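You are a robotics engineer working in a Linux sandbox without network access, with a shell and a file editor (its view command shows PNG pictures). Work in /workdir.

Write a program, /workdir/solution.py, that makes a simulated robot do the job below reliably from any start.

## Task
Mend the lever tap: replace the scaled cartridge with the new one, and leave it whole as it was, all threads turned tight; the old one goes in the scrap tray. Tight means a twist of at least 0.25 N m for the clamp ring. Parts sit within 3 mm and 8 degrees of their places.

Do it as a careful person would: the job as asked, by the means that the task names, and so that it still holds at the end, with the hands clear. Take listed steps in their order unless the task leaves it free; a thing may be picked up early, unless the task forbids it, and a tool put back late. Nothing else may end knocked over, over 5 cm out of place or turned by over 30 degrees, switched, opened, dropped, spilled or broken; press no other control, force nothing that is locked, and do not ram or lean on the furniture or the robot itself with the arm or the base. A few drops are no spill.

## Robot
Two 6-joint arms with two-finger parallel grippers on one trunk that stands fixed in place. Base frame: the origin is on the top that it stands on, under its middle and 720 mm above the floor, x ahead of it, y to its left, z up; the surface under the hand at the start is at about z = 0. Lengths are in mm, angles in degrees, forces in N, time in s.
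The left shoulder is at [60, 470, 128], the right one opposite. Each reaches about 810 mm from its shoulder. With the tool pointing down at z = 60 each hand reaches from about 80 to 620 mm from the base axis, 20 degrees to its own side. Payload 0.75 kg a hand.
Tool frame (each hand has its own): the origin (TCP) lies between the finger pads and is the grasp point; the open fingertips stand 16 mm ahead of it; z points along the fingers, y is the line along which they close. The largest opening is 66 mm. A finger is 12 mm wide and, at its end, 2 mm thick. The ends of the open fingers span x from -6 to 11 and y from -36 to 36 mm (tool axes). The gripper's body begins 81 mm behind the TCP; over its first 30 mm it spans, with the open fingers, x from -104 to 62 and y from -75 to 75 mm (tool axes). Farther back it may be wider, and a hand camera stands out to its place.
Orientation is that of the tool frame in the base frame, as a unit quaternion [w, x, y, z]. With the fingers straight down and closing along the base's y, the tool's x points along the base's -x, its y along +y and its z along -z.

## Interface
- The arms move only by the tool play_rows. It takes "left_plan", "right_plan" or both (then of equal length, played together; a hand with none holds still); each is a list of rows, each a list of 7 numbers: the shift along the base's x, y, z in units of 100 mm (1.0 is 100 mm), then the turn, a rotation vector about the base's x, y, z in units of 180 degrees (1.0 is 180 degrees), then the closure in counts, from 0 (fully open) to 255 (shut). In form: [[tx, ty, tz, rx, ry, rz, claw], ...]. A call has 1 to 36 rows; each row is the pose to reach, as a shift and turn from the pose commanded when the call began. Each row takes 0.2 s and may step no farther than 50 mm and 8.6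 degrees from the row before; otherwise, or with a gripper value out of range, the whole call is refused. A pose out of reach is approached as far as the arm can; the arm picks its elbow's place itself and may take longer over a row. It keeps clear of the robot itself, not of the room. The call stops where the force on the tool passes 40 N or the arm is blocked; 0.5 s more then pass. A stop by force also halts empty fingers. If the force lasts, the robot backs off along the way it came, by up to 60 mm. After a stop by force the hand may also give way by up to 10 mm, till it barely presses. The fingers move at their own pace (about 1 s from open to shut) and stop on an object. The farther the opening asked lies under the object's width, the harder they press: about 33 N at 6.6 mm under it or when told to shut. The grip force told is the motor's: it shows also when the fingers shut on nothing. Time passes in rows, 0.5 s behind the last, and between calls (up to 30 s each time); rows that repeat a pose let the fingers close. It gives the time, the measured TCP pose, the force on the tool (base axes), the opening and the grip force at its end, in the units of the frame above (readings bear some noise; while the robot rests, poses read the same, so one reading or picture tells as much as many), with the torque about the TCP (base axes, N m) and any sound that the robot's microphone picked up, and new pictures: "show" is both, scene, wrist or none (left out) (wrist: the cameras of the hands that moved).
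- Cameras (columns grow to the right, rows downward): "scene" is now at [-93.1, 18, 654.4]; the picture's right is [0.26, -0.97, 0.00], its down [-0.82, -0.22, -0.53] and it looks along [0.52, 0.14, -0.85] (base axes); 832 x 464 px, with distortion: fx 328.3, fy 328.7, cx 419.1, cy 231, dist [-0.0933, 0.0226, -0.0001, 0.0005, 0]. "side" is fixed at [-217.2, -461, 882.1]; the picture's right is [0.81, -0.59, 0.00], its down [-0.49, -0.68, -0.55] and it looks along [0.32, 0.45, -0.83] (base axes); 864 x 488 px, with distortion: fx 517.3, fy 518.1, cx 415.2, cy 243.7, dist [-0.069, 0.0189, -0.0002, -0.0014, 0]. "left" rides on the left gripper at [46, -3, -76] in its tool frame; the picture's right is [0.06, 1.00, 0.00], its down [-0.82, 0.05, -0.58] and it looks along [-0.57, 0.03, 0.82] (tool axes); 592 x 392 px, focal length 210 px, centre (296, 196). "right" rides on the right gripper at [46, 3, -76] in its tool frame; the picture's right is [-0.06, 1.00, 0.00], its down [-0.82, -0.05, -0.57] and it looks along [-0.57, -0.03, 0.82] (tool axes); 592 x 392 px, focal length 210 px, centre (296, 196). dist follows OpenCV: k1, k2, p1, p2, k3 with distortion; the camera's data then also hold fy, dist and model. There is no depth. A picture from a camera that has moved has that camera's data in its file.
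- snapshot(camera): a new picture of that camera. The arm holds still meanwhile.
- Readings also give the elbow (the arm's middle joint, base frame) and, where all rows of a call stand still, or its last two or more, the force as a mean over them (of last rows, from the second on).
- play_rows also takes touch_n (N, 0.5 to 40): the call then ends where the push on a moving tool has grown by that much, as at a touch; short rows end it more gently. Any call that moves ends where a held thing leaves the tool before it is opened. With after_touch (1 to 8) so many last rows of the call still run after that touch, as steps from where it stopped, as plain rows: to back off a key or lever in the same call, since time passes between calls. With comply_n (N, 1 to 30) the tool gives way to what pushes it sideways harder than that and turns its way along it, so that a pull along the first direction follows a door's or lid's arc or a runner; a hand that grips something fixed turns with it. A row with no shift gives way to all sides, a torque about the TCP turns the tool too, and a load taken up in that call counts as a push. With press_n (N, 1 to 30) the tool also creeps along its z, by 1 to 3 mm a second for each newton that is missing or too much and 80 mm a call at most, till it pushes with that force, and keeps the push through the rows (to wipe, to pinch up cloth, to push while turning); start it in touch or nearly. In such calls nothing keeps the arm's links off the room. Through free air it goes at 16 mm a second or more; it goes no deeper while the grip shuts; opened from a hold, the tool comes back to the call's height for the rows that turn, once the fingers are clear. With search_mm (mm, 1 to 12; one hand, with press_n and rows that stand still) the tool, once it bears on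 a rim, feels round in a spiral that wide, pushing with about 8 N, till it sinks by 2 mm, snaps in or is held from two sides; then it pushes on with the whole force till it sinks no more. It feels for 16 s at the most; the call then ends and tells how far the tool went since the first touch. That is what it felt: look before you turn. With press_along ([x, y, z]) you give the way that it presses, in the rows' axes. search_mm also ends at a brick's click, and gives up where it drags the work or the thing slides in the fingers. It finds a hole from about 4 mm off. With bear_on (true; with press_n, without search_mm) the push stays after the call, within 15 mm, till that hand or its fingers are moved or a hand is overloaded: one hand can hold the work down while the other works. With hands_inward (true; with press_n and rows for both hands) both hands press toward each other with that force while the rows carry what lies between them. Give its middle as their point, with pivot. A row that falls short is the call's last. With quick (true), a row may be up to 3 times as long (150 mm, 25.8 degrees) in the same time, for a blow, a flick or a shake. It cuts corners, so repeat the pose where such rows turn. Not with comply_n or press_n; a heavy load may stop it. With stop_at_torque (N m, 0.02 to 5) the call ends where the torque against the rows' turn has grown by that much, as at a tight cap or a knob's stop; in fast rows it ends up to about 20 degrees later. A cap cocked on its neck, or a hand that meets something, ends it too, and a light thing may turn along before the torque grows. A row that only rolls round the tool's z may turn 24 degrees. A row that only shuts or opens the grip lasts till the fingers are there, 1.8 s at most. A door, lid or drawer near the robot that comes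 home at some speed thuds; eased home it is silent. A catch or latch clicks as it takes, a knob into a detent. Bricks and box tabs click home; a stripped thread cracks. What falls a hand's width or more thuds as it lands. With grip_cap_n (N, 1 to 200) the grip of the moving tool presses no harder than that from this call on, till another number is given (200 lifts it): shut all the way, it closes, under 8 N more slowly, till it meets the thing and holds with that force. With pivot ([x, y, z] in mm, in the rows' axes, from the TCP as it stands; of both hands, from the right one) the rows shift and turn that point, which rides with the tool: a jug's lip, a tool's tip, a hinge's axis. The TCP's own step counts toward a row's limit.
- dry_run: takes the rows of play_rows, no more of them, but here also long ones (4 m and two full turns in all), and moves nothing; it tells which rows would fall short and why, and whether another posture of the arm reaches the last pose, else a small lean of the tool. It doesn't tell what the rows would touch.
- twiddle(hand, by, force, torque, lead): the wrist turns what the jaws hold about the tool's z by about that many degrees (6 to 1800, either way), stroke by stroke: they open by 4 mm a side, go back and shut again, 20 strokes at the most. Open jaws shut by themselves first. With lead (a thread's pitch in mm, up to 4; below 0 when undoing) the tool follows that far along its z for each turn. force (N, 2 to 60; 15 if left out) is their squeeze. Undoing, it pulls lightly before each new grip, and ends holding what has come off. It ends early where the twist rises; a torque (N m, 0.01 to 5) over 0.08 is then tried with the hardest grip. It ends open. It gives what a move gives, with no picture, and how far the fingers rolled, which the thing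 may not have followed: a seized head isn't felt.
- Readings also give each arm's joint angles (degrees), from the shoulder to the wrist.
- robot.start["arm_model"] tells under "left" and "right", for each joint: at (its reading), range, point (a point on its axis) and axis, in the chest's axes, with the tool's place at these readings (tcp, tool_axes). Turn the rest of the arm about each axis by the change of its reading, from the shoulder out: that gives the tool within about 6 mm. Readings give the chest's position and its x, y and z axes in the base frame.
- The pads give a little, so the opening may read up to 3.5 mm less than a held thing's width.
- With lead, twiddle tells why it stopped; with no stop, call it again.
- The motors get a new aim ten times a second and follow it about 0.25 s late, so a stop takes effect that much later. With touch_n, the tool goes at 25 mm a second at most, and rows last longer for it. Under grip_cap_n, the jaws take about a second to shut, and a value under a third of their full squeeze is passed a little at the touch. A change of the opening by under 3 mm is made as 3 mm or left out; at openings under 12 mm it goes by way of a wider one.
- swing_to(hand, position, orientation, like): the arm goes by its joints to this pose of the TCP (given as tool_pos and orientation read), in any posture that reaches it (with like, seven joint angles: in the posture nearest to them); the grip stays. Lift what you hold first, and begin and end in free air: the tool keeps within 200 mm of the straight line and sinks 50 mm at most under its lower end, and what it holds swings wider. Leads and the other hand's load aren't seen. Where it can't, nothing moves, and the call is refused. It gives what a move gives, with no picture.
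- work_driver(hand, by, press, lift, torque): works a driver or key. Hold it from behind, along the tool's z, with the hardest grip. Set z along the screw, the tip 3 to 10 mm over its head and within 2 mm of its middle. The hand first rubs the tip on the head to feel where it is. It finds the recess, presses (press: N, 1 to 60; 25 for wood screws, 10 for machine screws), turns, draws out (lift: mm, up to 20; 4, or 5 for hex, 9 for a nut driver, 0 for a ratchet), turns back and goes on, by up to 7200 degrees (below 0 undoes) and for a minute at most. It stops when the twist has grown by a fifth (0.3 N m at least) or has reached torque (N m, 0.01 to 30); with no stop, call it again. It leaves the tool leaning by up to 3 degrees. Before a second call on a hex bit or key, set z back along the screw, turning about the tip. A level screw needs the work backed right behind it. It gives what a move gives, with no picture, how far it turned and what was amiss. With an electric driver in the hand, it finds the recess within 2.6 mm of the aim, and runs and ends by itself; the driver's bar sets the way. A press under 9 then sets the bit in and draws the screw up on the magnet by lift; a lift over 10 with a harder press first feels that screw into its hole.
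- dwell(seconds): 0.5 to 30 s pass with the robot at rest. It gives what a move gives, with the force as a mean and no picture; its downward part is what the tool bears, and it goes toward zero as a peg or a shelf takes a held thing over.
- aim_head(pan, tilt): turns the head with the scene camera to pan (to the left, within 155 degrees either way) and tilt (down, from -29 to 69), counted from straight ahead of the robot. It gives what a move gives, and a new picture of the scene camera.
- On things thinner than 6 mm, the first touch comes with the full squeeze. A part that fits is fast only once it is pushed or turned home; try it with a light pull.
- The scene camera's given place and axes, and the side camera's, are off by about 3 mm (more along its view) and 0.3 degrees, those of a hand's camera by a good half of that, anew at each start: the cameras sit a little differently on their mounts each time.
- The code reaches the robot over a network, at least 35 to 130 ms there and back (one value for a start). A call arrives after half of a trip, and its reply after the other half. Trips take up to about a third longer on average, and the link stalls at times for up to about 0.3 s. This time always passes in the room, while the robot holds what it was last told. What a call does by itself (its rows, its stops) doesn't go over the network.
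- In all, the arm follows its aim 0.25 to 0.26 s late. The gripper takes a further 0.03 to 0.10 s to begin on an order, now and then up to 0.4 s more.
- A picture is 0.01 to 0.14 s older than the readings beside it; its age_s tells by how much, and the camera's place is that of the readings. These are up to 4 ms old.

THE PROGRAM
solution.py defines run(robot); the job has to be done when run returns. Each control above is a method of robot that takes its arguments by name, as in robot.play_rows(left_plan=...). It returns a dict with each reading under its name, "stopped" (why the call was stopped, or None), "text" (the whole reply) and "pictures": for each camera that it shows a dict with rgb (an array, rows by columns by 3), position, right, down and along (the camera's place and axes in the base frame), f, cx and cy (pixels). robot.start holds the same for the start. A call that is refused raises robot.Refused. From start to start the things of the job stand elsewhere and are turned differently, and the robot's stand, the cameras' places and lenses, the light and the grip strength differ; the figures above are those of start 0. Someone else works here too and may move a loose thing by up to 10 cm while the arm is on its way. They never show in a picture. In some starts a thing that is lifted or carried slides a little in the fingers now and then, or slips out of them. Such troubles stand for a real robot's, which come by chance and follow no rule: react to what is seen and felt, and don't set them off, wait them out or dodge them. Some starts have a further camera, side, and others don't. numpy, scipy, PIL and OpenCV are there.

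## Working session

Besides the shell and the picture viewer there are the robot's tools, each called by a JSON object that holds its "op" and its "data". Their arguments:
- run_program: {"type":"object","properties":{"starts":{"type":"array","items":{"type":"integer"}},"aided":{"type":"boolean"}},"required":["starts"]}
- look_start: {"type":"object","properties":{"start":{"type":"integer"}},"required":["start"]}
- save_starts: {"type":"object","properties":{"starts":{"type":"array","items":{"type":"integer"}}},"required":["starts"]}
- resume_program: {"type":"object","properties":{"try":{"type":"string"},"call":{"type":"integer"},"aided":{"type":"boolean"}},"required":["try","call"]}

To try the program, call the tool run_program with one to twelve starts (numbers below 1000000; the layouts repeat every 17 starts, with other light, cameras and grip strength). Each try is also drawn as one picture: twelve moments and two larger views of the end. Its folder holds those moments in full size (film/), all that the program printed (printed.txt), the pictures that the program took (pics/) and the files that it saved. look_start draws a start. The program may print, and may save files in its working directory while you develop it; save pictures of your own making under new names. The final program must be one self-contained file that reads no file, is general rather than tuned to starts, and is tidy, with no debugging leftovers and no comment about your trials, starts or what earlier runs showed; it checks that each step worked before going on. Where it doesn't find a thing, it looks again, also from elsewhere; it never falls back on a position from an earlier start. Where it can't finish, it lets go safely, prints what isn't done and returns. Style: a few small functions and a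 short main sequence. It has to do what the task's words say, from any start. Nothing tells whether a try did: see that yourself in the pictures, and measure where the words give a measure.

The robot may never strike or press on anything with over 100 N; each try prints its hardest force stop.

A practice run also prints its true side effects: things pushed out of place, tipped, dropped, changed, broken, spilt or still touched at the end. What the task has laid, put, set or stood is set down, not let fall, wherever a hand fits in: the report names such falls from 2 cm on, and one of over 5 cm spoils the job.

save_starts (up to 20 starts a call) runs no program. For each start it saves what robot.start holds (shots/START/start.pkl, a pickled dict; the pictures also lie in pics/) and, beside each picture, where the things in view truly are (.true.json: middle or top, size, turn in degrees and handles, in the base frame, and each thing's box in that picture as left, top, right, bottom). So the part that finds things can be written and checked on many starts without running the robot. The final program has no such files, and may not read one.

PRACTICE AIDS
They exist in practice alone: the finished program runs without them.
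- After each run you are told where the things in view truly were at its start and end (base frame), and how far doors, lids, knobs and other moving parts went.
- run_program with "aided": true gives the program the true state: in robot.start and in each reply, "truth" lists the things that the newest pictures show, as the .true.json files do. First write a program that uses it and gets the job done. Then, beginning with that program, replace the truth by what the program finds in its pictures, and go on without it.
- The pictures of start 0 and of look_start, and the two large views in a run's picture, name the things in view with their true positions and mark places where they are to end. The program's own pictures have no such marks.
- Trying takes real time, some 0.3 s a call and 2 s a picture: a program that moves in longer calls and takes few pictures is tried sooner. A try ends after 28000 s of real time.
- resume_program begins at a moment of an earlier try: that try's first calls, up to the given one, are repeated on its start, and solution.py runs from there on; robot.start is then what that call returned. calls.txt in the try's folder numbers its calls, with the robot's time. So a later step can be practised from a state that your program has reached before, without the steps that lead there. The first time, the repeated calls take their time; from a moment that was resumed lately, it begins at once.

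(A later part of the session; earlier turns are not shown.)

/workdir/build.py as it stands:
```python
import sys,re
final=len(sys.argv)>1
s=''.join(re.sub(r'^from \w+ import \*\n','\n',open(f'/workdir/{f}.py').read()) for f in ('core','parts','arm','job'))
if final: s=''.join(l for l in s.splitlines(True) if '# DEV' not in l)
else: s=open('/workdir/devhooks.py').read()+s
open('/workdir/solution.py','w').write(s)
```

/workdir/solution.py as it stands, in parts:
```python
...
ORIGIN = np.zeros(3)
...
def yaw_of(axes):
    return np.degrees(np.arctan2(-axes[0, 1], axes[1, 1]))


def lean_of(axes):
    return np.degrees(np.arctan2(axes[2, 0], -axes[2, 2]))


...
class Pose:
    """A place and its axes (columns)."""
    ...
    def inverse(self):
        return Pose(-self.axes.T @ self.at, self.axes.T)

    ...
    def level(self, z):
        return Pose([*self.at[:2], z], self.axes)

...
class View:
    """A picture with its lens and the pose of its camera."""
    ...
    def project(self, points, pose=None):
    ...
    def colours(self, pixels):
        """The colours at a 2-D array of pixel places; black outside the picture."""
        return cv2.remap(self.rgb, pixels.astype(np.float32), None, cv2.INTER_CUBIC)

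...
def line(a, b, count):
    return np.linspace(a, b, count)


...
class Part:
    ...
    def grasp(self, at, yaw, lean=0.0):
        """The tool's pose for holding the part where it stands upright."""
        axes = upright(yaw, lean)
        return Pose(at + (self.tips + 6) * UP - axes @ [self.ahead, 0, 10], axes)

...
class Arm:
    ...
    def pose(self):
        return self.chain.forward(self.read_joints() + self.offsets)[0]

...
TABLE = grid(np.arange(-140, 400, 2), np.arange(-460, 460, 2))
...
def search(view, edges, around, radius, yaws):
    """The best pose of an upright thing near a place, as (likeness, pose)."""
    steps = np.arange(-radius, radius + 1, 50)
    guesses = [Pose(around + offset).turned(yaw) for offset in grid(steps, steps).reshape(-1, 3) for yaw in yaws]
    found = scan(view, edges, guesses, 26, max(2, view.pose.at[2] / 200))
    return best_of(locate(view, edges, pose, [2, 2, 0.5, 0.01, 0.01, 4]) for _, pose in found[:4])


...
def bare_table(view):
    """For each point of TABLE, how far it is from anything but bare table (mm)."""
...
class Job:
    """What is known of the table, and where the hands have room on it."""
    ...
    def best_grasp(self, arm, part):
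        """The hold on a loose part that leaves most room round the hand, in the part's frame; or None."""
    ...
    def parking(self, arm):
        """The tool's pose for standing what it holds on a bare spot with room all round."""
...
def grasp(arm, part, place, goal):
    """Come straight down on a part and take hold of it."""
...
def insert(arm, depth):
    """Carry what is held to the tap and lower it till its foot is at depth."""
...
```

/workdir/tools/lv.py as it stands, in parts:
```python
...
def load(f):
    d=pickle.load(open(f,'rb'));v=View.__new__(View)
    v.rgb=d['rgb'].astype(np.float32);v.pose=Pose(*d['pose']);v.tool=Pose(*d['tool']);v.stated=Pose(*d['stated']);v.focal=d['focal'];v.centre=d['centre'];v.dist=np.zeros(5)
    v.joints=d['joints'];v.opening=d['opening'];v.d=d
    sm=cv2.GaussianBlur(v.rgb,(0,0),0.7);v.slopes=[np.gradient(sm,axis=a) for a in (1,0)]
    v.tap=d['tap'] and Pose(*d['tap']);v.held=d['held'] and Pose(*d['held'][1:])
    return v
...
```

```bash
cd /workdir && sed -n 381,720p job.py; cat devhooks.py; cat tools/t_plan.py; cat tools/sumry.py; ls shots tools
```

```text
    note('down', part.name, goal.to(arm.pose()))  # DEV
    place = arm.pose() @ arm.held
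    part.pose = Pose(ground(job, arm, place.at)).turned(yaw_of(place.axes))
    arm.grip(part.width + 20)
    arm.rise(part.height - part.tips + 14, pace=8)
    if not sight(job, arm, part, place.at):
        raise Trouble(f"the {part.name} does not stand where it was put")


def park(job, arm):
    """Leave what is held on the table."""
    patch = job.new.pose and blue_patch(job.rig.look("scene"))
    if patch and apart(patch.at, job.new.pose.at) > 25:
        job.new.pose = patch
    set_down(job, arm, job.parking(arm))


def draw_off(arm, part, place):
    """Take hold of a part on the tap and pull it straight up till it is clear."""
    grasp(arm, part, place, part.grasp(place.at, tap_yaw(arm), arm.lean))
    start, height = arm.pose(), arm.tap.at[2] + clear_height(part) + 6 - place.at[2]
    arm.move(start.moved(height * UP), pace=5)
    note('pull', part.name, arm.pose().at - start.at, arm.read('opening'), arm.read('ft_force'))  # DEV
    if arm.pose().at[2] < start.at[2] + height - 18:
        arm.grip(part.width + 20)
        raise Trouble(f"the {part.name} does not come off")


def clear_height(part):
    """The height of a part's foot at which it may be carried over the tap."""
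    return 10 + (RIM if part.height > 50 else STEM_TOP)


def wiggle(arm, radius):
    """Feel for a hole in a spiral, keeping the push."""
    start, shares = arm.pose(), np.arange(1, 33) / 32
    steps = (radius * np.minimum(1, 1.15 * shares))[:, None] * heading(4 * 360 * shares)
    arm.follow([start.moved(step) for step in [*steps, steps[-1] / 2, ORIGIN]])


def sink(arm, depth):
    """Lower the hand to a height with a light push, wiggling where it sticks; True if it got there."""
    told, radius = arm.pose().at[2], 1.0
    while radius < 3.6:
        before = arm.pose().at[2]
        aim = max(before - 5.5, depth - 3)
        arm.rise(aim - told)
        told, now = aim, arm.pose().at[2]
        stuck = now > before - 1.2
        note('sink', now - depth, told - depth, arm.pose().at - arm.tap.at, arm.read('ft_force'))  # DEV
        if now < depth + (2.2 if stuck else 0.7):
            break
        if stuck:
            wiggle(arm, radius)
            radius += 0.8
    arm.rise(arm.pose().at[2] - told - 1.5)
    return arm.pose().at[2] < depth + 2.7


def insert(arm, depth):
    """Carry what is held to the tap and lower it till its foot is at depth."""
    part = arm.part

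    def tool(height):
        place = arm.tap.moved(height * UP)
        return place @ arm.held.inverse() if part.lever else carrying(arm, place.at, tap_yaw(arm))

    travel(arm, tool(clear_height(part)))
    for _ in range(3):
        see_held(arm)
        arm.settle(tool(clear_height(part)), 1.5)
        arm.settle(tool(part.entry + 7), 0.8, pace=6)
        arm.settle(tool(part.entry + 3.5), 0.45, pace=2)
        note('entry', part.name, tool(part.entry + 3.5).to(arm.pose()))  # DEV
        if sink(arm, tool(depth).at[2]):
            return
        arm.move(tool(clear_height(part)), pace=4)
    raise Trouble(f"the {part.name} does not go in")


def let_go(arm, part):
    """Open the fingers and draw them straight up from a part in the tap."""
    arm.grip(part.width + 20)
    arm.move(arm.pose().level(hover(arm, part).at[2]), pace=8)


def put_on(job, arm, part, depth):
    """Get a part down to depth on the tap, wherever it now is; gives its pose there."""
    pose = not part.pose and inspect(arm, part)
    for _ in range(3):
        if pose and pose.at[2] < arm.tap.at[2] + depth + 4.5 and tilt_of(pose.axes) < 5:
            return pose
        if pose:
            draw_off(arm, part, pose)
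        else:
            pick_up(job, arm, part)
        job.rig.sounds = ""
        insert(arm, depth)
        let_go(arm, part)
        pose = inspect(arm, part)
    raise Trouble(f"the {part.name} does not sit straight")


def aim_at(arm, part, pose):
    """Take the tap's axis from a part that is seated in it."""
    if abs(pose.at[2] - seated(arm, part).at[2]) < 4.5 and tilt_of(pose.axes) < 1:
        arm.tap = Pose([*pose.at[:2], arm.tap.at[2]], arm.tap.axes)


# ---------------------------------------------------------------- the clamp ring

STROKE, STROKE_LEAD = 120.0, 0.5    # the turn of one stroke, and how far it moves the ring
THREAD_START = 100.5                # the height of the ring's foot as it rests on the thread
TIGHT = 0.55                        # N m as the wrist reads it, its own friction included


def regrip(arm, ring, place, middle):
    """Open, turn to about middle and take the ring by its flats; gives the hand's turn."""
    middle += yaw_of(arm.tap.axes)
    yaw = middle + wrap(yaw_of(place.axes) - middle, 60)
    for higher in (0.8, 2.5, 0.8):
        goal = ring.grasp(place.at + higher * UP, yaw)
        arm.grip(58)
        arm.move(goal.level(max(goal.at[2] + 1, arm.pose().at[2] - 8)), goal, pace=8, swing=20, quick=True)
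        arm.settle(goal, 1.4, pace=4)
        if abs(arm.grip(0) - ring.width) < 1.8:
            return yaw
        note('regrip missed', arm.read('opening'), goal.to(arm.pose()))  # DEV
    raise Trouble("the fingers missed the clamp ring's flats")


def unscrew_ring(job):
    """Turn the ring back stroke by stroke till a light pull lifts it, and leave it on the table."""
    arm, ring = job.right, job.ring
    place = not ring.pose and inspect(arm, ring)
    if not place:
        return find(job, arm, ring)
    aim_at(arm, ring, place)
    for _ in range(16):
        yaw = regrip(arm, ring, place, -45)
        held = Pose(place.at - arm.pose().at).turned(yaw)
        end = Pose(arm.pose().at + STROKE_LEAD * UP, upright(yaw + STROKE))
        arm.move(end, end.moved(6 * UP), pace=3, swing=14, quick=True)
        place = place.moved(STROKE_LEAD * UP)
        note('undo', end.at - arm.tap.at, end.to(arm.pose()), arm.read('opening'), arm.read('ft_force'))  # DEV
        if arm.read("ft_force")[2] > -10 and arm.rise(5) and arm.pose().at[2] > end.at[2] + 4.5:
            arm.part, arm.held = ring, Pose([0, 0, -held.at[2]], DOWN)
            arm.move(carrying(arm, arm.tap.at + clear_height(ring) * UP, yaw + STROKE), pace=5)
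            return park(job, arm)
    raise Trouble("the clamp ring does not come off")


def snug(arm):
    """Turn on by small steps till the twist shows that the ring is tight."""
    for _ in range(7):
        arm.follow([arm.pose().turned(-0.8)])
        note('snug', arm.read('torque'), yaw_of(arm.pose().axes))  # DEV
        if arm.read("torque")[2] > TIGHT:
            return True
    return False


def turn_tight(arm, ring):
    """Screw the ring on from the start of its thread; gives how far it is then short of its seat."""
    short = THREAD_START - ring.seat
    for _ in range(14):
        start = arm.pose()
        end = Pose(start.at - STROKE_LEAD * UP, upright(yaw_of(start.axes) - STROKE))
        stopped = not arm.move(end, swing=8.0 if short > 1.5 * STROKE_LEAD else 2.0, stop_at_torque=0.4)
        tight = stopped and snug(arm)
        yaw = yaw_of(arm.pose().axes)
        short -= STROKE_LEAD * wrap(yaw_of(start.axes) - yaw) / STROKE
        note('screw', short, arm.pose().at - arm.tap.at, yaw, arm.read('torque'), arm.read('opening'))  # DEV
        if tight:
            return short
        regrip(arm, ring, Pose(seated(arm, ring).at + max(short, 0) * UP).turned(yaw), 75)
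    raise Trouble("the clamp ring does not get tight")


def screw_ring(job):
    arm, ring = job.right, job.ring
    if not ring.pose:
        unscrew_ring(job)
    pick_up(job, arm, ring)
    insert(arm, THREAD_START)
    short = turn_tight(arm, ring)
    let_go(arm, ring)
    pose = inspect(arm, ring)
    if short > 1.5 or not pose or pose.at[2] > seated(arm, ring).at[2] + 3:
        raise Trouble("the clamp ring is not screwed down")
    aim_at(arm, ring, pose)


# ---------------------------------------------------------------- the other steps

def pull_off(job, part):
    """Pull the handle or the dome cover off, and leave it on the table."""
    arm = job.right
    place = not part.pose and inspect(arm, part)
    if not place:
        return find(job, arm, part)
    aim_at(arm, part, place)
    draw_off(arm, part, place)
    park(job, arm)


def find_tray(job, arm):
    """Find the scrap tray with the head's camera."""
    rest(arm)
    for _ in range(2):
        score, job.tray = search(job.rig.look("scene"), tray_edges, np.array([150.0, 200, 0]), 175, range(-90, 90, 10))
        note('tray', score, job.tray.at, yaw_of(job.tray.axes))  # DEV
        if score > SEEN:
            return
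    job.tray = None
    raise Trouble("the scrap tray is not to be seen")


def over_tray(job, arm):
    """Bring the hand over the scrap tray and see that it is still there."""
    for _ in range(3):
        travel(arm, Pose(job.tray.at, upright(arm.easy_yaw, arm.lean)).moved([0, -15, 0]).level(170), 4)
        score, tray = locate(arm.look(), tray_edges, job.tray, [4, 4, 0.5, 0.01, 0.01, 3])
        note('tray below', score, job.tray.to(tray))  # DEV
        if score > 0.35:
            job.tray = tray
            return
        find_tray(job, arm)
    raise Trouble("the scrap tray is not where it was seen")


def scrap_old(job):
    """Lift the old cartridge out and stand it in the scrap tray."""
    arm, old = job.left, job.old
    place = not old.pose and inspect(arm, old)
    if place:
        draw_off(arm, old, place)
    else:
        find(job, arm, old)
        if ground(job, arm, old.pose.at)[2] != TRAY_FLOOR:
            pick_up(job, arm, old)
    if arm.part:
        over_tray(job, arm)
        set_down(job, arm, carrying(arm, ground(job, arm, job.tray.at), arm.easy_yaw))
    if ground(job, arm, old.pose.at)[2] != TRAY_FLOOR:
        raise Trouble("the old cartridge is not in the scrap tray")
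    rest(arm)


def fit_cartridge(job):
    aim_at(job.right, job.new, put_on(job, job.right, job.new, job.new.seat))


def press_home(job, arm, part, pose):
    """Press on a part with the fingertips till it snaps in."""
    arm.grip(part.press_width)
    arm.settle(Pose(pose.at + (part.top + 20) * UP + 4 * heading(tap_yaw(arm)), upright(tap_yaw(arm))), 0.8)
    pushed, free = 10, arm.rise(-10)
    while free and "snap" not in job.rig.sounds and pushed < 70:
        pushed, free = pushed + 3, arm.rise(-3, pace=1.5)
        note('press', pushed, arm.pose().at - pose.at, arm.read('ft_force'), job.rig.sounds)  # DEV
    arm.move(arm.pose().moved((pushed * free + 12) * UP), pace=5)


def push_on(job, part):
    """Put the dome cover or the handle back on."""
    arm = job.right
    press_home(job, arm, part, put_on(job, arm, part, part.seat + 1))
    pose = inspect(arm, part)
    if "snap" not in job.rig.sounds or not pose:
        raise Trouble(f"the {part.name} did not snap in")
    aim_at(arm, part, pose)


def back_off(job):
    """Put down whatever the hands hold, and lift them clear."""
    for arm in (job.left, job.right):
        with suppress(Trouble):
            if arm.part:
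                park(job, arm)
        with suppress(Trouble):
            for _ in range(3):
                if arm.part:
                    arm.move(arm.pose().level(15), pace=5, touch_n=8)
        with suppress(Trouble):
            arm.grip(FULL_OPENING)
            if arm.pose().at[2] < 170:
                arm.move(within_reach(arm, arm.pose().level(180)), pace=8)


def attempt(job, step):
    """Do a step, beginning it anew where something goes wrong; gives the last trouble, or None."""
    for _ in range(4):
        try:
            step()
            return None
        except Trouble as trouble:
            failure = trouble
            note('TROUBLE', trouble)  # DEV
            job.rig.look("scene")  # DEV
            back_off(job)
    return failure


def run(robot):
    job = Job(robot)
    steps = [
        ("find the tap", lambda: survey(job)),
        ("sight the tap with the right hand", lambda: calibrate(job.right, [(arc(19.4, 147.5, -60, 240), ANY)], 195)),
        ("pull the handle off", lambda: pull_off(job, job.handle)),
        ("pull the dome cover off", lambda: pull_off(job, job.dome)),
        ("unscrew the clamp ring", lambda: unscrew_ring(job)),
        ("clear the right hand", lambda: rest(job.right)),
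        ("find the scrap tray", lambda: find_tray(job, job.left)),
        ("sight the tap with the left hand", lambda: calibrate(job.left, rim_edges(None), 176)),
        ("scrap the old cartridge", lambda: scrap_old(job)),
        ("fit the new cartridge", lambda: fit_cartridge(job)),
        ("screw the clamp ring tight", lambda: screw_ring(job)),
        ("press the dome cover on", lambda: push_on(job, job.dome)),
        ("press the handle on", lambda: push_on(job, job.handle)),
    ]
    for done, (name, step) in enumerate(steps):
        mark(job, name)  # DEV
        trouble = attempt(job, step)
        if trouble:
            print(f"Stopped: {trouble}. Not done: {', '.join(name for name, _ in steps[done:])}.")
            break
    else:
        print("The tap is mended.")
    attempt(job, lambda: rest(job.left, job.right))
import pickle as _pickle, builtins as _b, os as _os, copy as _copy
import numpy as _np
_np.set_printoptions(precision=1,suppress=True,linewidth=200)
_S=dict(n=0,pic=0,rig=None)
def _f(a):
    if isinstance(a,(float,_np.floating)): return '%.2f'%a
    if isinstance(a,_np.ndarray): return '%.1f'%a if a.ndim==0 else '['+' '.join('%.1f'%q for q in a.ravel())+']'
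    return str(a)
def note(*a):
    with open('log.txt','a') as f: print('#%d'%_S['n'],*map(_f,a),file=f)
def _extra(o):
    K=('time_s','left_','right_','left joints','right joints','chest','head pan','stops so')
    return ' | '.join(l.replace('the force on the tool changed by as much as was asked','touch').split('; the commanded')[0] for l in o['text'].split('\n') if not l.startswith(K) and l.strip())[:260]
def trace(arm,steps,options):
    with open('moves.pkl','ab') as f: _pickle.dump(dict(n=_S['n'],side=arm.side,steps=_np.array(steps),options=options,claw=arm.claw,q=arm.read_joints(),w=_np.r_[arm.read('ft_force'),arm.read('torque')],extra=_extra(arm.rig.reply),slack=arm.slack,offsets=arm.offsets,part=arm.part and arm.part.name),f)
    e=_extra(arm.rig.reply);p=arm.pose()
    with open('trace.txt','a') as f: print(_S['n'],arm.side[0],_f(p.at),_f(_np.degrees(p.axes[:2,2])),_f(arm.yaw(p.axes)),'F',_f(arm.read('ft_force')),'Tz %.2f'%arm.read('torque')[2],'o',arm.read('opening'),arm.read('grasp_force'),e,file=f)
    if e and 'touch' not in e and 'torque grew' not in e: note('  >>',_f(p.at),e)
def keep(arm,view):
    v=_copy.copy(view);v.rgb=view.rgb.astype('uint8');v.slopes=None
    d=dict(rgb=v.rgb,pose=(v.pose.at,v.pose.axes),tool=(v.tool.at,v.tool.axes),stated=(v.stated.at,v.stated.axes),joints=v.joints,opening=v.opening,focal=v.focal,centre=v.centre,offsets=arm.offsets,mount=arm.mount,side=arm.side,tap=arm.tap and (arm.tap.at,arm.tap.axes),held=arm.part and (arm.part.name,arm.held.at,arm.held.axes))
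    _pickle.dump(d,open('v%03d.pkl'%_S['n'],'wb'))
def mark(job,name):
    if not isinstance(job.rig.robot,_Count): job.rig.robot=_Count(job.rig.robot)
    note('==',name)
class _Count:
    def __init__(s,r): s.r=r;s.Refused=r.Refused;s.start=r.start
    def __getattr__(s,name):
        f=getattr(s.r,name)
        def g(**kw):
            o=f(**kw);_S['n']+=1;return o
        return g
import sys,pickle,json,time,os;sys.path.insert(0,'/workdir');os.chdir('/workdir/tmp')
from solution import *
class X: Refused=Exception
T=[]
for s in range(17):
    x=X();x.start=d=pickle.load(open(f'/workdir/shots/{s}/start.pkl','rb'));v=View(d['pictures']['scene']);job=Job(x)
    t={q['name']:q for c in ('scene','side') for q in json.load(open(f'/workdir/shots/{s}/pics/000_{c}.true.json'))['things']}
    job.left.tap=job.right.tap=Pose(t['dome cover']['centre']).level(0);job.bare=bare_table(v);job.new.pose=Pose(t['new cartridge']['centre']).level(0)
    im=v.colours(v.project(TABLE)).clip(0,255)[...,::-1].astype('uint8').copy();im[job.bare==0]//=2
    print(s,end=' ')
    for p in job.parts[:3]:
        p.pose=job.parking(job.right,p);c=((p.pose.at-TABLE[0,0])/2).astype(int);cv2.circle(im,(c[1],c[0]),11,(255,0,255),2)
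        if p.lever: cv2.line(im,(c[1],c[0]),(c[1]-47,c[0]),(255,0,255),4)
    y=job.best_yaw(job.right,job.new,job.new.pose);print([job.right.reaches(job.new.grasp(job.new.pose,y).level(z)) for z in (55,124,184)])
    T.append(cv2.resize(im[::-1,::-1][:,150:],None,fx=.75,fy=.75,interpolation=cv2.INTER_AREA))
T+=[0*T[0]]
cv2.imwrite('/workdir/tmp/a.png',np.vstack([np.hstack(T[k:k+6]) for k in range(0,18,6)]))
import sys,glob,re
for d in sorted(glob.glob(f'/workdir/runs/{sys.argv[1]}_start*'),key=lambda d:int(d.split('start')[1])):
    s=int(d.split('start')[1]);L=open(d+'/printed.txt').read().splitlines()
    print('---',s,'layout',s%17,L[-1][:150])
    pat=sys.argv[2] if len(sys.argv)>2 else 'TROUBLE|>>(?!.*heard: (pop|snap)$)'
    for l in open(d+'/log.txt').read().splitlines():
        if re.search(pat,l): print('   ',l[:200])
shots:
0
1
10
11
12
13
14
15
16
2
3
4
5
6
7
8
9

tools:
ba.py
ba2.py
ba3.py
dims.py
dims2.py
feat.py
fing.py
geo.py
lag.py
lay.py
lv.py
mont.py
plot.py
prof.py
sumry.py
t_cal.py
t_leaf.py
t_plan.py
t_scene.py
times.py
vm.py
```

```bash
cd /workdir && cat > tools/t_plan.py <<'E'
import sys,pickle,json,time,os;sys.path.insert(0,'/workdir');os.chdir('/workdir/tmp')
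from solution import *
class X:
    Refused=Exception
    def dry_run(s,**k): return dict(text='ok')
T=[]
for s in range(17):
    x=X();x.start=d=pickle.load(open(f'/workdir/shots/{s}/start.pkl','rb'));v=View(d['pictures']['scene']);job=Job(x)
    t={q['name']:q for c in ('scene','side') for q in json.load(open(f'/workdir/shots/{s}/pics/000_{c}.true.json'))['things']}
    job.left.tap=job.right.tap=Pose(t['dome cover']['centre']).level(0);job.bare=bare_table(v);job.new.pose=Pose(t['new cartridge']['centre']).level(0)
    sc,job.leaflet=search(v, leaflet_edges, np.array([350.0, 0, 0]), 200, range(-30, 31, 3))
    im=v.colours(v.project(TABLE)).clip(0,255)[...,::-1].astype('uint8').copy();im[job.bare==0]//=2
    print(s,'%.2f'%sc,end=' ');arm=job.right;t0=time.time()
    for p in job.parts[:3]:
        arm.part=p;arm.held=p.grasp(ORIGIN,90).inverse()
        p.pose=job.parking(arm)@arm.held;c=((p.pose.at-TABLE[0,0])/2).astype(int);cv2.circle(im,(c[1],c[0]),11,(255,0,255),2)
        if p.lever:
            e=((p.pose@[0,-90,0]-TABLE[0,0])/2).astype(int);cv2.line(im,(c[1],c[0]),(e[1],e[0]),(255,0,255),4)
    arm.part=None
    for p in job.parts:
        if p.pose:
            h=job.best_grasp(arm,p);print(h and (round(yaw_of((p.pose@h).axes)),round(lean_of(h.axes))),end=' ')
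    print('%.1f'%(time.time()-t0))
    T.append(cv2.resize(im[::-1,::-1][:,150:],None,fx=.75,fy=.75,interpolation=cv2.INTER_AREA))
T+=[0*T[0]]
cv2.imwrite('/workdir/tmp/a.png',np.vstack([np.hstack(T[k:k+6]) for k in range(0,18,6)]))
E
python3 build.py && rm -f tmp/log.txt && python3 tools/t_plan.py; cat tmp/log.txt | head -130 | awk '{printf "%s | ", $0} NR%7==0{print ""}' | cut -c1-420
```

```text
0 0.87 (90, 0) (90, 0) (60, 0) (90, 0) 4.5
1 0.95 (90, 0) (45, 0) (0, 0) (-48, 0) 4.6
2 0.86 (90, 0) (84, 0) (60, 0) (42, 0) 4.5
3 0.89 (90, 0) (84, 0) (60, 0) (48, 0) 4.6
4 0.83 (90, 0) (90, 0) (60, 0) (72, 0) 4.6
5 0.92 (175, 0) (90, 0) (0, 0) (90, 0) 4.7
6 0.87 (90, 0) (90, 0) (60, 0) (90, 0) 4.5
7 0.88 (90, 0) (90, 0) (60, 0) (66, 0) 4.5
8 0.82 (90, 0) (90, 0) (60, 0) (90, 0) 4.1
9 0.79 (90, 0) (84, 0) (60, 0) (90, 0) 4.2
10 0.92 (110, 0) (90, 0) (165, 0) (6, 0) 4.3
11 0.88 (90, 0) (90, 0) (60, 0) (90, 0) 4.7
12 0.93 (90, 0) (90, 0) (60, 0) (-12, 0) 4.6
13 0.94 (90, 0) (90, 0) (60, 0) (96, 0) 4.7
14 0.90 (90, 0) (90, 0) (60, 0) (90, 0) 4.6
15 0.82 (90, 0) (90, 0) (60, 0) (90, 0) 4.8
16 0.93 (90, 0) (90, 0) (165, 0) (150, 0) 4.1
#0 parking handle [-0.0 -146.0 18.0] 90.00 20.42 | #0 parking dome cover [240.0 -246.0 18.5] 90.00 18.84 | #0 parking clamp ring [210.0 -320.0 25.8] 90.00 17.75 | #0 grasp plan handle 90.00 0.00 20.00 | #0 grasp plan dome cover 90.00 0.00 20.00 | #0 grasp plan clamp ring 60.00 0.00 19.10 | #0 grasp plan new cartridge 90.00 0.00 20.00 | 
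#0 parking handle [-0.0 -176.0 18.0] 90.00 19.96 | #0 parking dome cover [132.8 -307.2 18.5] 45.00 7.09 | #0 parking clamp ring [-50.0 -320.0 25.8] 90.00 8.50 | #0 grasp plan handle 90.00 0.00 20.00 | #0 grasp plan dome cover 45.00 0.00 18.65 | #0 grasp plan clamp ring 0.00 0.00 17.11 | #0 grasp plan new cartridge -48.00 0.00 15.86 | 
#0 parking handle [-0.0 -196.0 18.0] 90.00 18.78 | #0 parking dome cover [210.0 -246.0 18.5] 90.00 18.14 | #0 parking clamp ring [160.0 -300.0 25.8] 90.00 16.80 | #0 grasp plan handle 90.00 0.00 20.00 | #0 grasp plan dome cover 84.00 0.00 19.82 | #0 grasp plan clamp ring 60.00 0.00 19.10 | #0 grasp plan new cartridge 42.00 0.00 18.56 | 
#0 parking handle [50.0 -146.0 18.0] 90.00 20.42 | #0 parking dome cover [290.0 -266.0 18.5] 90.00 18.48 | #0 parking clamp ring [240.0 -320.0 25.8] 90.00 17.85 | #0 grasp plan handle 90.00 0.00 20.00 | #0 grasp plan dome cover 84.00 0.00 19.82 | #0 grasp plan clamp ring 60.00 0.00 19.10 | #0 grasp plan new cartridge 48.00 0.00 16.83 | 
#0 parking handle [50.0 -146.0 18.0] 90.00 20.42 | #0 parking dome cover [220.0 -336.0 18.5] 90.00 15.81 | #0 parking clamp ring [270.0 -450.0 25.8] 90.00 15.18 | #0 grasp plan handle 90.00 0.00 20.00 | #0 grasp plan dome cover 90.00 0.00 20.00 | #0 grasp plan clamp ring 60.00 0.00 19.10 | #0 grasp plan new cartridge 72.00 0.00 -3.41 | 
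#0 parking handle [27.2 -137.2 18.0] 135.00 8.72 | #0 parking dome cover [-20.0 -296.0 18.5] 90.00 8.92 | #0 parking clamp ring [-30.0 -180.0 25.8] 90.00 5.89 | #0 grasp plan handle 175.00 0.00 6.47 | #0 grasp plan dome cover 90.00 0.00 19.87 | #0 grasp plan clamp ring 0.00 0.00 17.30 | #0 grasp plan new cartridge 90.00 0.00 20.00 | 
#0 parking handle [270.0 -436.0 18.0] 90.00 14.88 | #0 parking dome cover [10.0 -266.0 18.5] 90.00 18.03 | #0 parking clamp ring [370.0 -450.0 25.8] 90.00 14.54 | #0 grasp plan handle 90.00 0.00 20.00 | #0 grasp plan dome cover 90.00 0.00 20.00 | #0 grasp plan clamp ring 60.00 0.00 19.10 | #0 grasp plan new cartridge 90.00 0.00 20.00 | 
#0 parking handle [50.0 -146.0 18.0] 90.00 20.42 | #0 parking dome cover [260.0 -306.0 18.5] 90.00 17.94 | #0 parking clamp ring [260.0 -380.0 25.8] 90.00 16.59 | #0 grasp plan handle 90.00 0.00 20.00 | #0 grasp plan dome cover 90.00 0.00 20.00 | #0 grasp plan clamp ring 60.00 0.00 19.10 | #0 grasp plan new cartridge 66.00 0.00 19.24 | 
#0 parking handle [-30.0 -156.0 18.0] 90.00 19.12 | #0 parking dome cover [220.0 -226.0 18.5] 90.00 18.45 | #0 parking clamp ring [170.0 -290.0 25.8] 90.00 17.53 | #0 grasp plan handle 90.00 0.00 20.00 | #0 grasp plan dome cover 90.00 0.00 20.00 | #0 grasp plan clamp ring 60.00 0.00 19.10 | #0 grasp plan new cartridge 90.00 0.00 20.00 | 
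#0 parking handle [-50.0 -146.0 18.0] 90.00 19.01 | #0 parking dome cover [230.0 -226.0 18.5] 90.00 18.38 | #0 parking clamp ring [180.0 -280.0 25.8] 90.00 17.70 | #0 grasp plan handle 90.00 0.00 20.00 | #0 grasp plan dome cover 84.00 0.00 19.82 | #0 grasp plan clamp ring 60.00 0.00 19.10 | #0 grasp plan new cartridge 90.00 0.00 20.00 | 
#0 parking handle [40.0 -156.0 18.0] 90.00 20.79 | #0 parking dome cover [-10.0 -306.0 18.5] 90.00 9.19 | #0 parking clamp ring [-10.0 -120.0 25.8] 135.00 9.23 | #0 grasp plan handle 110.00 0.00 17.40 | #0 grasp plan dome cover 90.00 0.00 20.00 | #0 grasp plan clamp ring 165.00 0.00 12.43 | #0 grasp plan new cartridge 6.00 0.00 5.22 | 
#0 parking handle [-0.0 -146.0 18.0] 90.00 20.42 | #0 parking dome cover [200.0 -316.0 18.5] 90.00 17.81 | #0 parking clamp ring [-50.0 -300.0 25.8] 90.00 17.42 | #0 grasp plan handle 90.00 0.00 20.00 | #0 grasp plan dome cover 90.00 0.00 20.00 | #0 grasp plan clamp ring 60.00 0.00 19.10 | #0 grasp plan new cartridge 90.00 0.00 20.00 | 
#0 parking handle [50.0 -146.0 18.0] 90.00 19.64 | #0 parking dome cover [170.0 -296.0 18.5] 90.00 17.40 | #0 parking clamp ring [240.0 -360.0 25.8] 90.00 16.09 | #0 grasp plan handle 90.00 0.00 20.00 | #0 grasp plan dome cover 90.00 0.00 20.00 | #0 grasp plan clamp ring 60.00 0.00 19.10 | #0 grasp plan new cartridge -12.00 0.00 5.39 | 
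#0 parking handle [-0.0 -146.0 18.0] 90.00 19.64 | #0 parking dome cover [220.0 -216.0 18.5] 90.00 18.64 | #0 parking clamp ring [180.0 -280.0 25.8] 90.00 17.70 | #0 grasp plan handle 90.00 0.00 20.00 | #0 grasp plan dome cover 90.00 0.00 20.00 | #0 grasp plan clamp ring 60.00 0.00 19.10 | #0 grasp plan new cartridge 96.00 0.00 16.25 | 
#0 parking handle [30.0 -156.0 18.0] 90.00 20.00 | #0 parking dome cover [310.0 -186.0 18.5] 90.00 19.63 | #0 parking clamp ring [290.0 -260.0 25.8] 90.00 18.66 | #0 grasp plan handle 90.00 0.00 20.00 | #0 grasp plan dome cover 90.00 0.00 20.00 | #0 grasp plan clamp ring 60.00 0.00 19.10 | #0 grasp plan new cartridge 90.00 0.00 20.00 | 
#0 parking handle [50.0 -146.0 18.0] 90.00 20.42 | #0 parking dome cover [300.0 -336.0 18.5] 90.00 17.11 | #0 parking clamp ring [260.0 -400.0 25.8] 90.00 16.00 | #0 grasp plan handle 90.00 0.00 20.00 | #0 grasp plan dome cover 90.00 0.00 20.00 | #0 grasp plan clamp ring 60.00 0.00 19.10 | #0 grasp plan new cartridge 90.00 0.00 20.00 | 
#0 parking handle [-10.0 -156.0 18.0] 90.00 20.79 | #0 parking dome cover [-50.0 -306.0 18.5] 90.00 16.91 | #0 parking clamp ring [260.0 -450.0 25.8] 135.00 11.42 | #0 grasp plan handle 90.00 0.00 20.00 | #0 grasp plan dome cover 90.00 0.00 20.00 | #0 grasp plan clamp ring 165.00 0.00 17.75 | #0 grasp plan new cartridge 150.00 0.00 11.81 | 
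```

{"op": "run_program", "data": {"starts": [30,31,32,33,34,35,36,37,38,39,40,41]}}

```text
start 30: the program ran to its end; ended at 804 s after 442 calls; force stops 0; side effects: none; picture: runs/027_start30/film.png
truly, at the start (base frame, mm): new cartridge middle [47.0, -322.0, 37.0], turned 55.0 degrees; dome cover middle [123.0, 30.0, 113.0], turned -90.0 degrees; tap handle middle [123.0, -7.0, 139.0], turned -90.0 degrees; tap scrap top [138.0, 290.0, 4.0], turned -90.0 degrees; lever tap leaflet middle [417.0, -19.0, 133.0], turned -84.0 degrees; scrap tray middle [138.0, 290.0, 14.0], turned -90.0 degrees
truly, at the end (base frame, mm): new cartridge middle [123.0, 30.0, 104.0], turned 55.0 degrees; clamp ring middle [123.0, 30.0, 106.0], turned 56.0 degrees; dome cover middle [123.0, 30.0, 113.0], turned -91.0 degrees; tap handle middle [122.0, -7.0, 139.0], turned -91.0 degrees; scaled cartridge middle [137.0, 288.0, 41.0], turned -86.0 degrees; tap scrap top [138.0, 290.0, 4.0], turned -90.0 degrees; scrap tray middle [138.0, 290.0, 14.0], turned -90.0 degrees
The tap is mended.

start 31: the program ran to its end; ended at 668 s after 402 calls; force stops 0; side effects: none; picture: runs/027_start31/film.png
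truly, at the start (base frame, mm): new cartridge middle [110.0, -265.0, 37.0], turned 172.0 degrees; dome cover middle [173.0, -20.0, 113.0], turned -90.0 degrees; tap handle middle [173.0, -57.0, 139.0], turned -90.0 degrees; tap scrap top [188.0, 240.0, 4.0], turned -90.0 degrees; lever tap leaflet middle [479.0, 18.0, 133.0], turned -75.0 degrees; scrap tray middle [188.0, 240.0, 14.0], turned -90.0 degrees
truly, at the end (base frame, mm): new cartridge middle [173.0, -20.0, 104.0], turned 157.0 degrees; clamp ring middle [173.0, -20.0, 106.0], turned -63.0 degrees; dome cover middle [173.0, -20.0, 113.0], turned -98.0 degrees; tap handle middle [172.0, -57.0, 139.0], turned -91.0 degrees; scaled cartridge middle [188.0, 239.0, 41.0], turned -87.0 degrees; tap scrap top [188.0, 240.0, 4.0], turned -90.0 degrees; scrap tray middle [188.0, 240.0, 14.0], turned -90.0 degrees
The tap is mended.

start 32: the program ran to its end; ended at 632 s after 410 calls; force stops 0; side effects: none; picture: runs/027_start32/film.png
truly, at the start (base frame, mm): new cartridge middle [212.0, -251.0, 37.0], turned -8.0 degrees; dome cover middle [173.0, -20.0, 113.0], turned -90.0 degrees; tap handle middle [173.0, -57.0, 139.0], turned -90.0 degrees; tap scrap top [188.0, 240.0, 4.0], turned -90.0 degrees; lever tap leaflet middle [454.0, -74.0, 133.0], turned -74.0 degrees; scrap tray middle [188.0, 240.0, 14.0], turned -90.0 degrees
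truly, at the end (base frame, mm): new cartridge middle [173.0, -20.0, 104.0], turned -8.0 degrees; clamp ring middle [173.0, -20.0, 106.0], turned 61.0 degrees; dome cover middle [173.0, -20.0, 113.0], turned -91.0 degrees; tap handle middle [172.0, -57.0, 139.0], turned -92.0 degrees; scaled cartridge middle [189.0, 242.0, 41.0], turned -86.0 degrees; tap scrap top [188.0, 240.0, 4.0], turned -90.0 degrees; scrap tray middle [188.0, 240.0, 14.0], turned -90.0 degrees; lever tap leaflet middle [454.0, -74.0, 133.0], turned -74.0 degrees
The tap is mended.

start 33: the program ran to its end; ended at 420 s after 254 calls; force stops 0; side effects: none; picture: runs/027_start33/film.png
truly, at the start (base frame, mm): new cartridge middle [152.0, -268.0, 37.0], turned -152.0 degrees; dome cover middle [123.0, -70.0, 113.0], turned -90.0 degrees; tap handle middle [123.0, -107.0, 139.0], turned -90.0 degrees; tap scrap top [138.0, 190.0, 4.0], turned -90.0 degrees; lever tap leaflet middle [390.0, -139.0, 133.0], turned -102.0 degrees
truly, at the end (base frame, mm): new cartridge middle [123.0, -70.0, 104.0], turned 140.0 degrees; clamp ring middle [253.0, -474.0, 10.0], turned 114.0 degrees; dome cover middle [-50.0, -313.0, 10.0], turned -85.0 degrees; tap handle middle [-10.0, -198.0, 16.0], turned -90.0 degrees; scaled cartridge middle [136.0, 192.0, 41.0], turned -92.0 degrees; tap scrap top [138.0, 190.0, 4.0], turned -90.0 degrees; lever tap leaflet middle [390.0, -139.0, 133.0], turned -102.0 degrees; scrap tray middle [138.0, 190.0, 14.0], turned -90.0 degrees
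Stopped: the fingers missed the clamp ring's flats. Not done: screw the clamp ring tight, press the dome cover on, press the handle on.

start 34: the program ran to its end; ended at 580 s after 373 calls; force stops 0; side effects: none; picture: runs/027_start34/film.png
truly, at the start (base frame, mm): new cartridge middle [101.0, -281.0, 37.0], turned 159.0 degrees; dome cover middle [123.0, -20.0, 113.0], turned -90.0 degrees; tap handle middle [123.0, -57.0, 139.0], turned -90.0 degrees; tap scrap top [138.0, 240.0, 4.0], turned -90.0 degrees; lever tap leaflet middle [383.0, 50.0, 133.0], turned -79.0 degrees; scrap tray middle [138.0, 240.0, 14.0], turned -90.0 degrees
truly, at the end (base frame, mm): new cartridge middle [123.0, -20.0, 104.0], turned 158.0 degrees; clamp ring middle [123.0, -20.0, 106.0], turned 60.0 degrees; dome cover middle [123.0, -20.0, 113.0], turned -90.0 degrees; tap handle middle [122.0, -57.0, 139.0], turned -91.0 degrees; scaled cartridge middle [138.0, 239.0, 41.0], turned -89.0 degrees; tap scrap top [138.0, 240.0, 4.0], turned -90.0 degrees; scrap tray middle [138.0, 240.0, 14.0], turned -90.0 degrees; lever tap leaflet middle [383.0, 50.0, 133.0], turned -79.0 degrees
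The tap is mended.

start 35: the program ran to its end; ended at 611 s after 378 calls; force stops 0; side effects: none; picture: runs/027_start35/film.png
truly, at the start (base frame, mm): new cartridge middle [25.0, -99.0, 37.0], turned 123.0 degrees; dome cover middle [123.0, -20.0, 113.0], turned -90.0 degrees; tap handle middle [123.0, -57.0, 139.0], turned -90.0 degrees; tap scrap top [138.0, 240.0, 4.0], turned -90.0 degrees; lever tap leaflet middle [408.0, -171.0, 133.0], turned -110.0 degrees; scrap tray middle [138.0, 240.0, 14.0], turned -90.0 degrees
truly, at the end (base frame, mm): new cartridge middle [123.0, -20.0, 104.0], turned -98.0 degrees; clamp ring middle [123.0, -20.0, 106.0], turned 60.0 degrees; dome cover middle [123.0, -20.0, 113.0], turned -99.0 degrees; tap handle middle [123.0, -57.0, 139.0], turned -90.0 degrees; scaled cartridge middle [139.0, 238.0, 41.0], turned -97.0 degrees; tap scrap top [138.0, 240.0, 4.0], turned -90.0 degrees; scrap tray middle [138.0, 240.0, 14.0], turned -90.0 degrees; lever tap leaflet middle [408.0, -171.0, 133.0], turned -110.0 degrees
The tap is mended.

start 36: the program ran to its end; ended at 643 s after 398 calls; force stops 0; side effects: none; picture: runs/027_start36/film.png
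truly, at the start (base frame, mm): new cartridge middle [13.0, -119.0, 37.0], turned -159.0 degrees; dome cover middle [123.0, 30.0, 113.0], turned -90.0 degrees; tap handle middle [123.0, -7.0, 139.0], turned -90.0 degrees; tap scrap top [138.0, 290.0, 4.0], turned -90.0 degrees; scrap tray middle [138.0, 290.0, 14.0], turned -90.0 degrees; lever tap leaflet middle [379.0, 25.0, 133.0], turned -88.0 degrees
truly, at the end (base frame, mm): new cartridge middle [123.0, 30.0, 104.0], turned -108.0 degrees; clamp ring middle [123.0, 30.0, 106.0], turned 62.0 degrees; dome cover middle [123.0, 30.0, 113.0], turned -91.0 degrees; tap handle middle [123.0, -7.0, 139.0], turned -91.0 degrees; scaled cartridge middle [134.0, 291.0, 41.0], turned -88.0 degrees; tap scrap top [138.0, 290.0, 4.0], turned -90.0 degrees; scrap tray middle [138.0, 290.0, 14.0], turned -90.0 degrees
The tap is mended.

start 37: the program ran to its end; ended at 651 s after 398 calls; force stops 0; side effects: none; picture: runs/027_start37/film.png
truly, at the start (base frame, mm): new cartridge middle [256.0, -117.0, 37.0], turned 107.0 degrees; dome cover middle [173.0, -20.0, 113.0], turned -90.0 degrees; tap handle middle [173.0, -57.0, 139.0], turned -90.0 degrees; tap scrap top [188.0, 240.0, 4.0], turned -90.0 degrees; lever tap leaflet middle [483.0, 18.0, 133.0], turned -96.0 degrees; scrap tray middle [188.0, 240.0, 14.0], turned -90.0 degrees
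truly, at the end (base frame, mm): new cartridge middle [173.0, -20.0, 104.0], turned 150.0 degrees; clamp ring middle [173.0, -20.0, 106.0], turned -178.0 degrees; dome cover middle [173.0, -20.0, 113.0], turned -90.0 degrees; tap handle middle [172.0, -57.0, 139.0], turned -91.0 degrees; scaled cartridge middle [185.0, 240.0, 41.0], turned -86.0 degrees; tap scrap top [188.0, 240.0, 4.0], turned -90.0 degrees; scrap tray middle [188.0, 240.0, 14.0], turned -90.0 degrees
The tap is mended.

start 38: the program ran to its end; ended at 626 s after 392 calls; force stops 0; side effects: none; picture: runs/027_start38/film.png
truly, at the start (base frame, mm): new cartridge middle [102.0, -348.0, 37.0], turned 30.0 degrees; dome cover middle [173.0, -20.0, 113.0], turned -90.0 degrees; tap handle middle [173.0, -57.0, 139.0], turned -90.0 degrees; tap scrap top [188.0, 240.0, 4.0], turned -90.0 degrees; lever tap leaflet middle [419.0, -133.0, 133.0], turned -86.0 degrees; scrap tray middle [188.0, 240.0, 14.0], turned -90.0 degrees
truly, at the end (base frame, mm): new cartridge middle [173.0, -20.0, 104.0], turned 49.0 degrees; clamp ring middle [173.0, -20.0, 106.0], turned -179.0 degrees; dome cover middle [173.0, -20.0, 113.0], turned -87.0 degrees; tap handle middle [172.0, -57.0, 139.0], turned -91.0 degrees; scaled cartridge middle [188.0, 238.0, 41.0], turned -90.0 degrees; tap scrap top [188.0, 240.0, 4.0], turned -90.0 degrees; scrap tray middle [188.0, 240.0, 14.0], turned -90.0 degrees; lever tap leaflet middle [419.0, -133.0, 133.0], turned -86.0 degrees
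The tap is mended.

start 39: the program ran to its end; ended at 460 s after 306 calls; force stops 0; side effects: none; picture: runs/027_start39/film.png
truly, at the start (base frame, mm): new cartridge middle [35.0, -240.0, 37.0], turned -94.0 degrees; dome cover middle [173.0, -70.0, 113.0], turned -90.0 degrees; tap handle middle [173.0, -107.0, 139.0], turned -90.0 degrees; tap scrap top [188.0, 190.0, 4.0], turned -90.0 degrees; lever tap leaflet middle [427.0, -179.0, 133.0], turned -108.0 degrees
truly, at the end (base frame, mm): new cartridge middle [173.0, -64.0, 113.0], turned 128.0 degrees; clamp ring middle [164.0, -297.0, 10.0], turned 59.0 degrees; dome cover middle [-8.0, -314.0, 10.0], turned -91.0 degrees; tap handle middle [56.0, -169.0, 16.0], turned -46.0 degrees; scaled cartridge middle [187.0, 187.0, 41.0], turned -89.0 degrees; tap scrap top [188.0, 190.0, 4.0], turned -90.0 degrees; scrap tray middle [188.0, 190.0, 14.0], turned -90.0 degrees; lever tap leaflet middle [427.0, -179.0, 133.0], turned -108.0 degrees
Stopped: the new cartridge is not to be seen. Not done: fit the new cartridge, screw the clamp ring tight, press the dome cover on, press the handle on.

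start 40: the program ran to its end; ended at 583 s after 376 calls; force stops 0; side effects: none; picture: runs/027_start40/film.png
truly, at the start (base frame, mm): new cartridge middle [34.0, -182.0, 37.0], turned -104.0 degrees; dome cover middle [173.0, -20.0, 113.0], turned -90.0 degrees; tap handle middle [173.0, -57.0, 139.0], turned -90.0 degrees; tap scrap top [188.0, 240.0, 4.0], turned -90.0 degrees; lever tap leaflet middle [417.0, -98.0, 133.0], turned -96.0 degrees; scrap tray middle [188.0, 240.0, 14.0], turned -90.0 degrees
truly, at the end (base frame, mm): new cartridge middle [173.0, -20.0, 104.0], turned -102.0 degrees; dome cover middle [173.0, -20.0, 113.0], turned -90.0 degrees; tap handle middle [172.0, -57.0, 139.0], turned -91.0 degrees; scaled cartridge middle [190.0, 240.0, 41.0], turned -88.0 degrees; tap scrap top [188.0, 240.0, 4.0], turned -90.0 degrees; scrap tray middle [188.0, 240.0, 14.0], turned -90.0 degrees; lever tap leaflet middle [417.0, -98.0, 133.0], turned -96.0 degrees
The tap is mended.

start 41: the program ran to its end; ended at 581 s after 377 calls; force stops 0; side effects: none; picture: runs/027_start41/film.png
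truly, at the start (base frame, mm): new cartridge middle [158.0, -242.0, 37.0], turned -106.0 degrees; dome cover middle [173.0, -20.0, 113.0], turned -90.0 degrees; tap handle middle [173.0, -57.0, 139.0], turned -90.0 degrees; tap scrap top [188.0, 240.0, 4.0], turned -90.0 degrees; lever tap leaflet middle [464.0, -152.0, 133.0], turned -88.0 degrees; scrap tray middle [188.0, 240.0, 14.0], turned -90.0 degrees
truly, at the end (base frame, mm): new cartridge middle [173.0, -20.0, 104.0], turned -86.0 degrees; clamp ring middle [173.0, -20.0, 106.0], turned -57.0 degrees; dome cover middle [173.0, -20.0, 113.0], turned -93.0 degrees; tap handle middle [172.0, -57.0, 139.0], turned -91.0 degrees; scaled cartridge middle [189.0, 237.0, 41.0], turned -87.0 degrees; tap scrap top [188.0, 240.0, 4.0], turned -90.0 degrees; scrap tray middle [188.0, 240.0, 14.0], turned -90.0 degrees; lever tap leaflet middle [464.0, -152.0, 133.0], turned -88.0 degrees
The tap is mended.
```

```bash
cd /workdir && cp job.py old/job_v2.py && cp arm.py old/arm_v2.py && python3 tools/sumry.py 027
```

```text
--- 30 layout 13 The tap is mended.
--- 31 layout 14 The tap is mended.
--- 32 layout 15 The tap is mended.
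--- 33 layout 16 Stopped: the fingers missed the clamp ring's flats. Not done: screw the clamp ring tight, press the dome cover on, press the handle on.
    #198   >> [255.6 -452.2 168.7] stopped in row 5 (right hand): the held thing left the tool
    #198 TROUBLE the clamp ring slipped out of the fingers
    #214 TROUBLE the fingers missed the clamp ring's flats
    #232 TROUBLE the fingers missed the clamp ring's flats
    #250 TROUBLE the fingers missed the clamp ring's flats
--- 34 layout 0 The tap is mended.
--- 35 layout 1 The tap is mended.
--- 36 layout 2 The tap is mended.
--- 37 layout 3 The tap is mended.
    #155 TROUBLE the fingers missed the new cartridge
--- 38 layout 4 The tap is mended.
--- 39 layout 5 Stopped: the new cartridge is not to be seen. Not done: fit the new cartridge, screw the clamp ring tight, press the dome cover on, press the handle o
    #209 TROUBLE the new cartridge is not to be seen
    #240 TROUBLE the new cartridge is not to be seen
    #273 TROUBLE the new cartridge is not to be seen
    #303 TROUBLE the new cartridge is not to be seen
--- 40 layout 6 The tap is mended.
--- 41 layout 7 The tap is mended.
```

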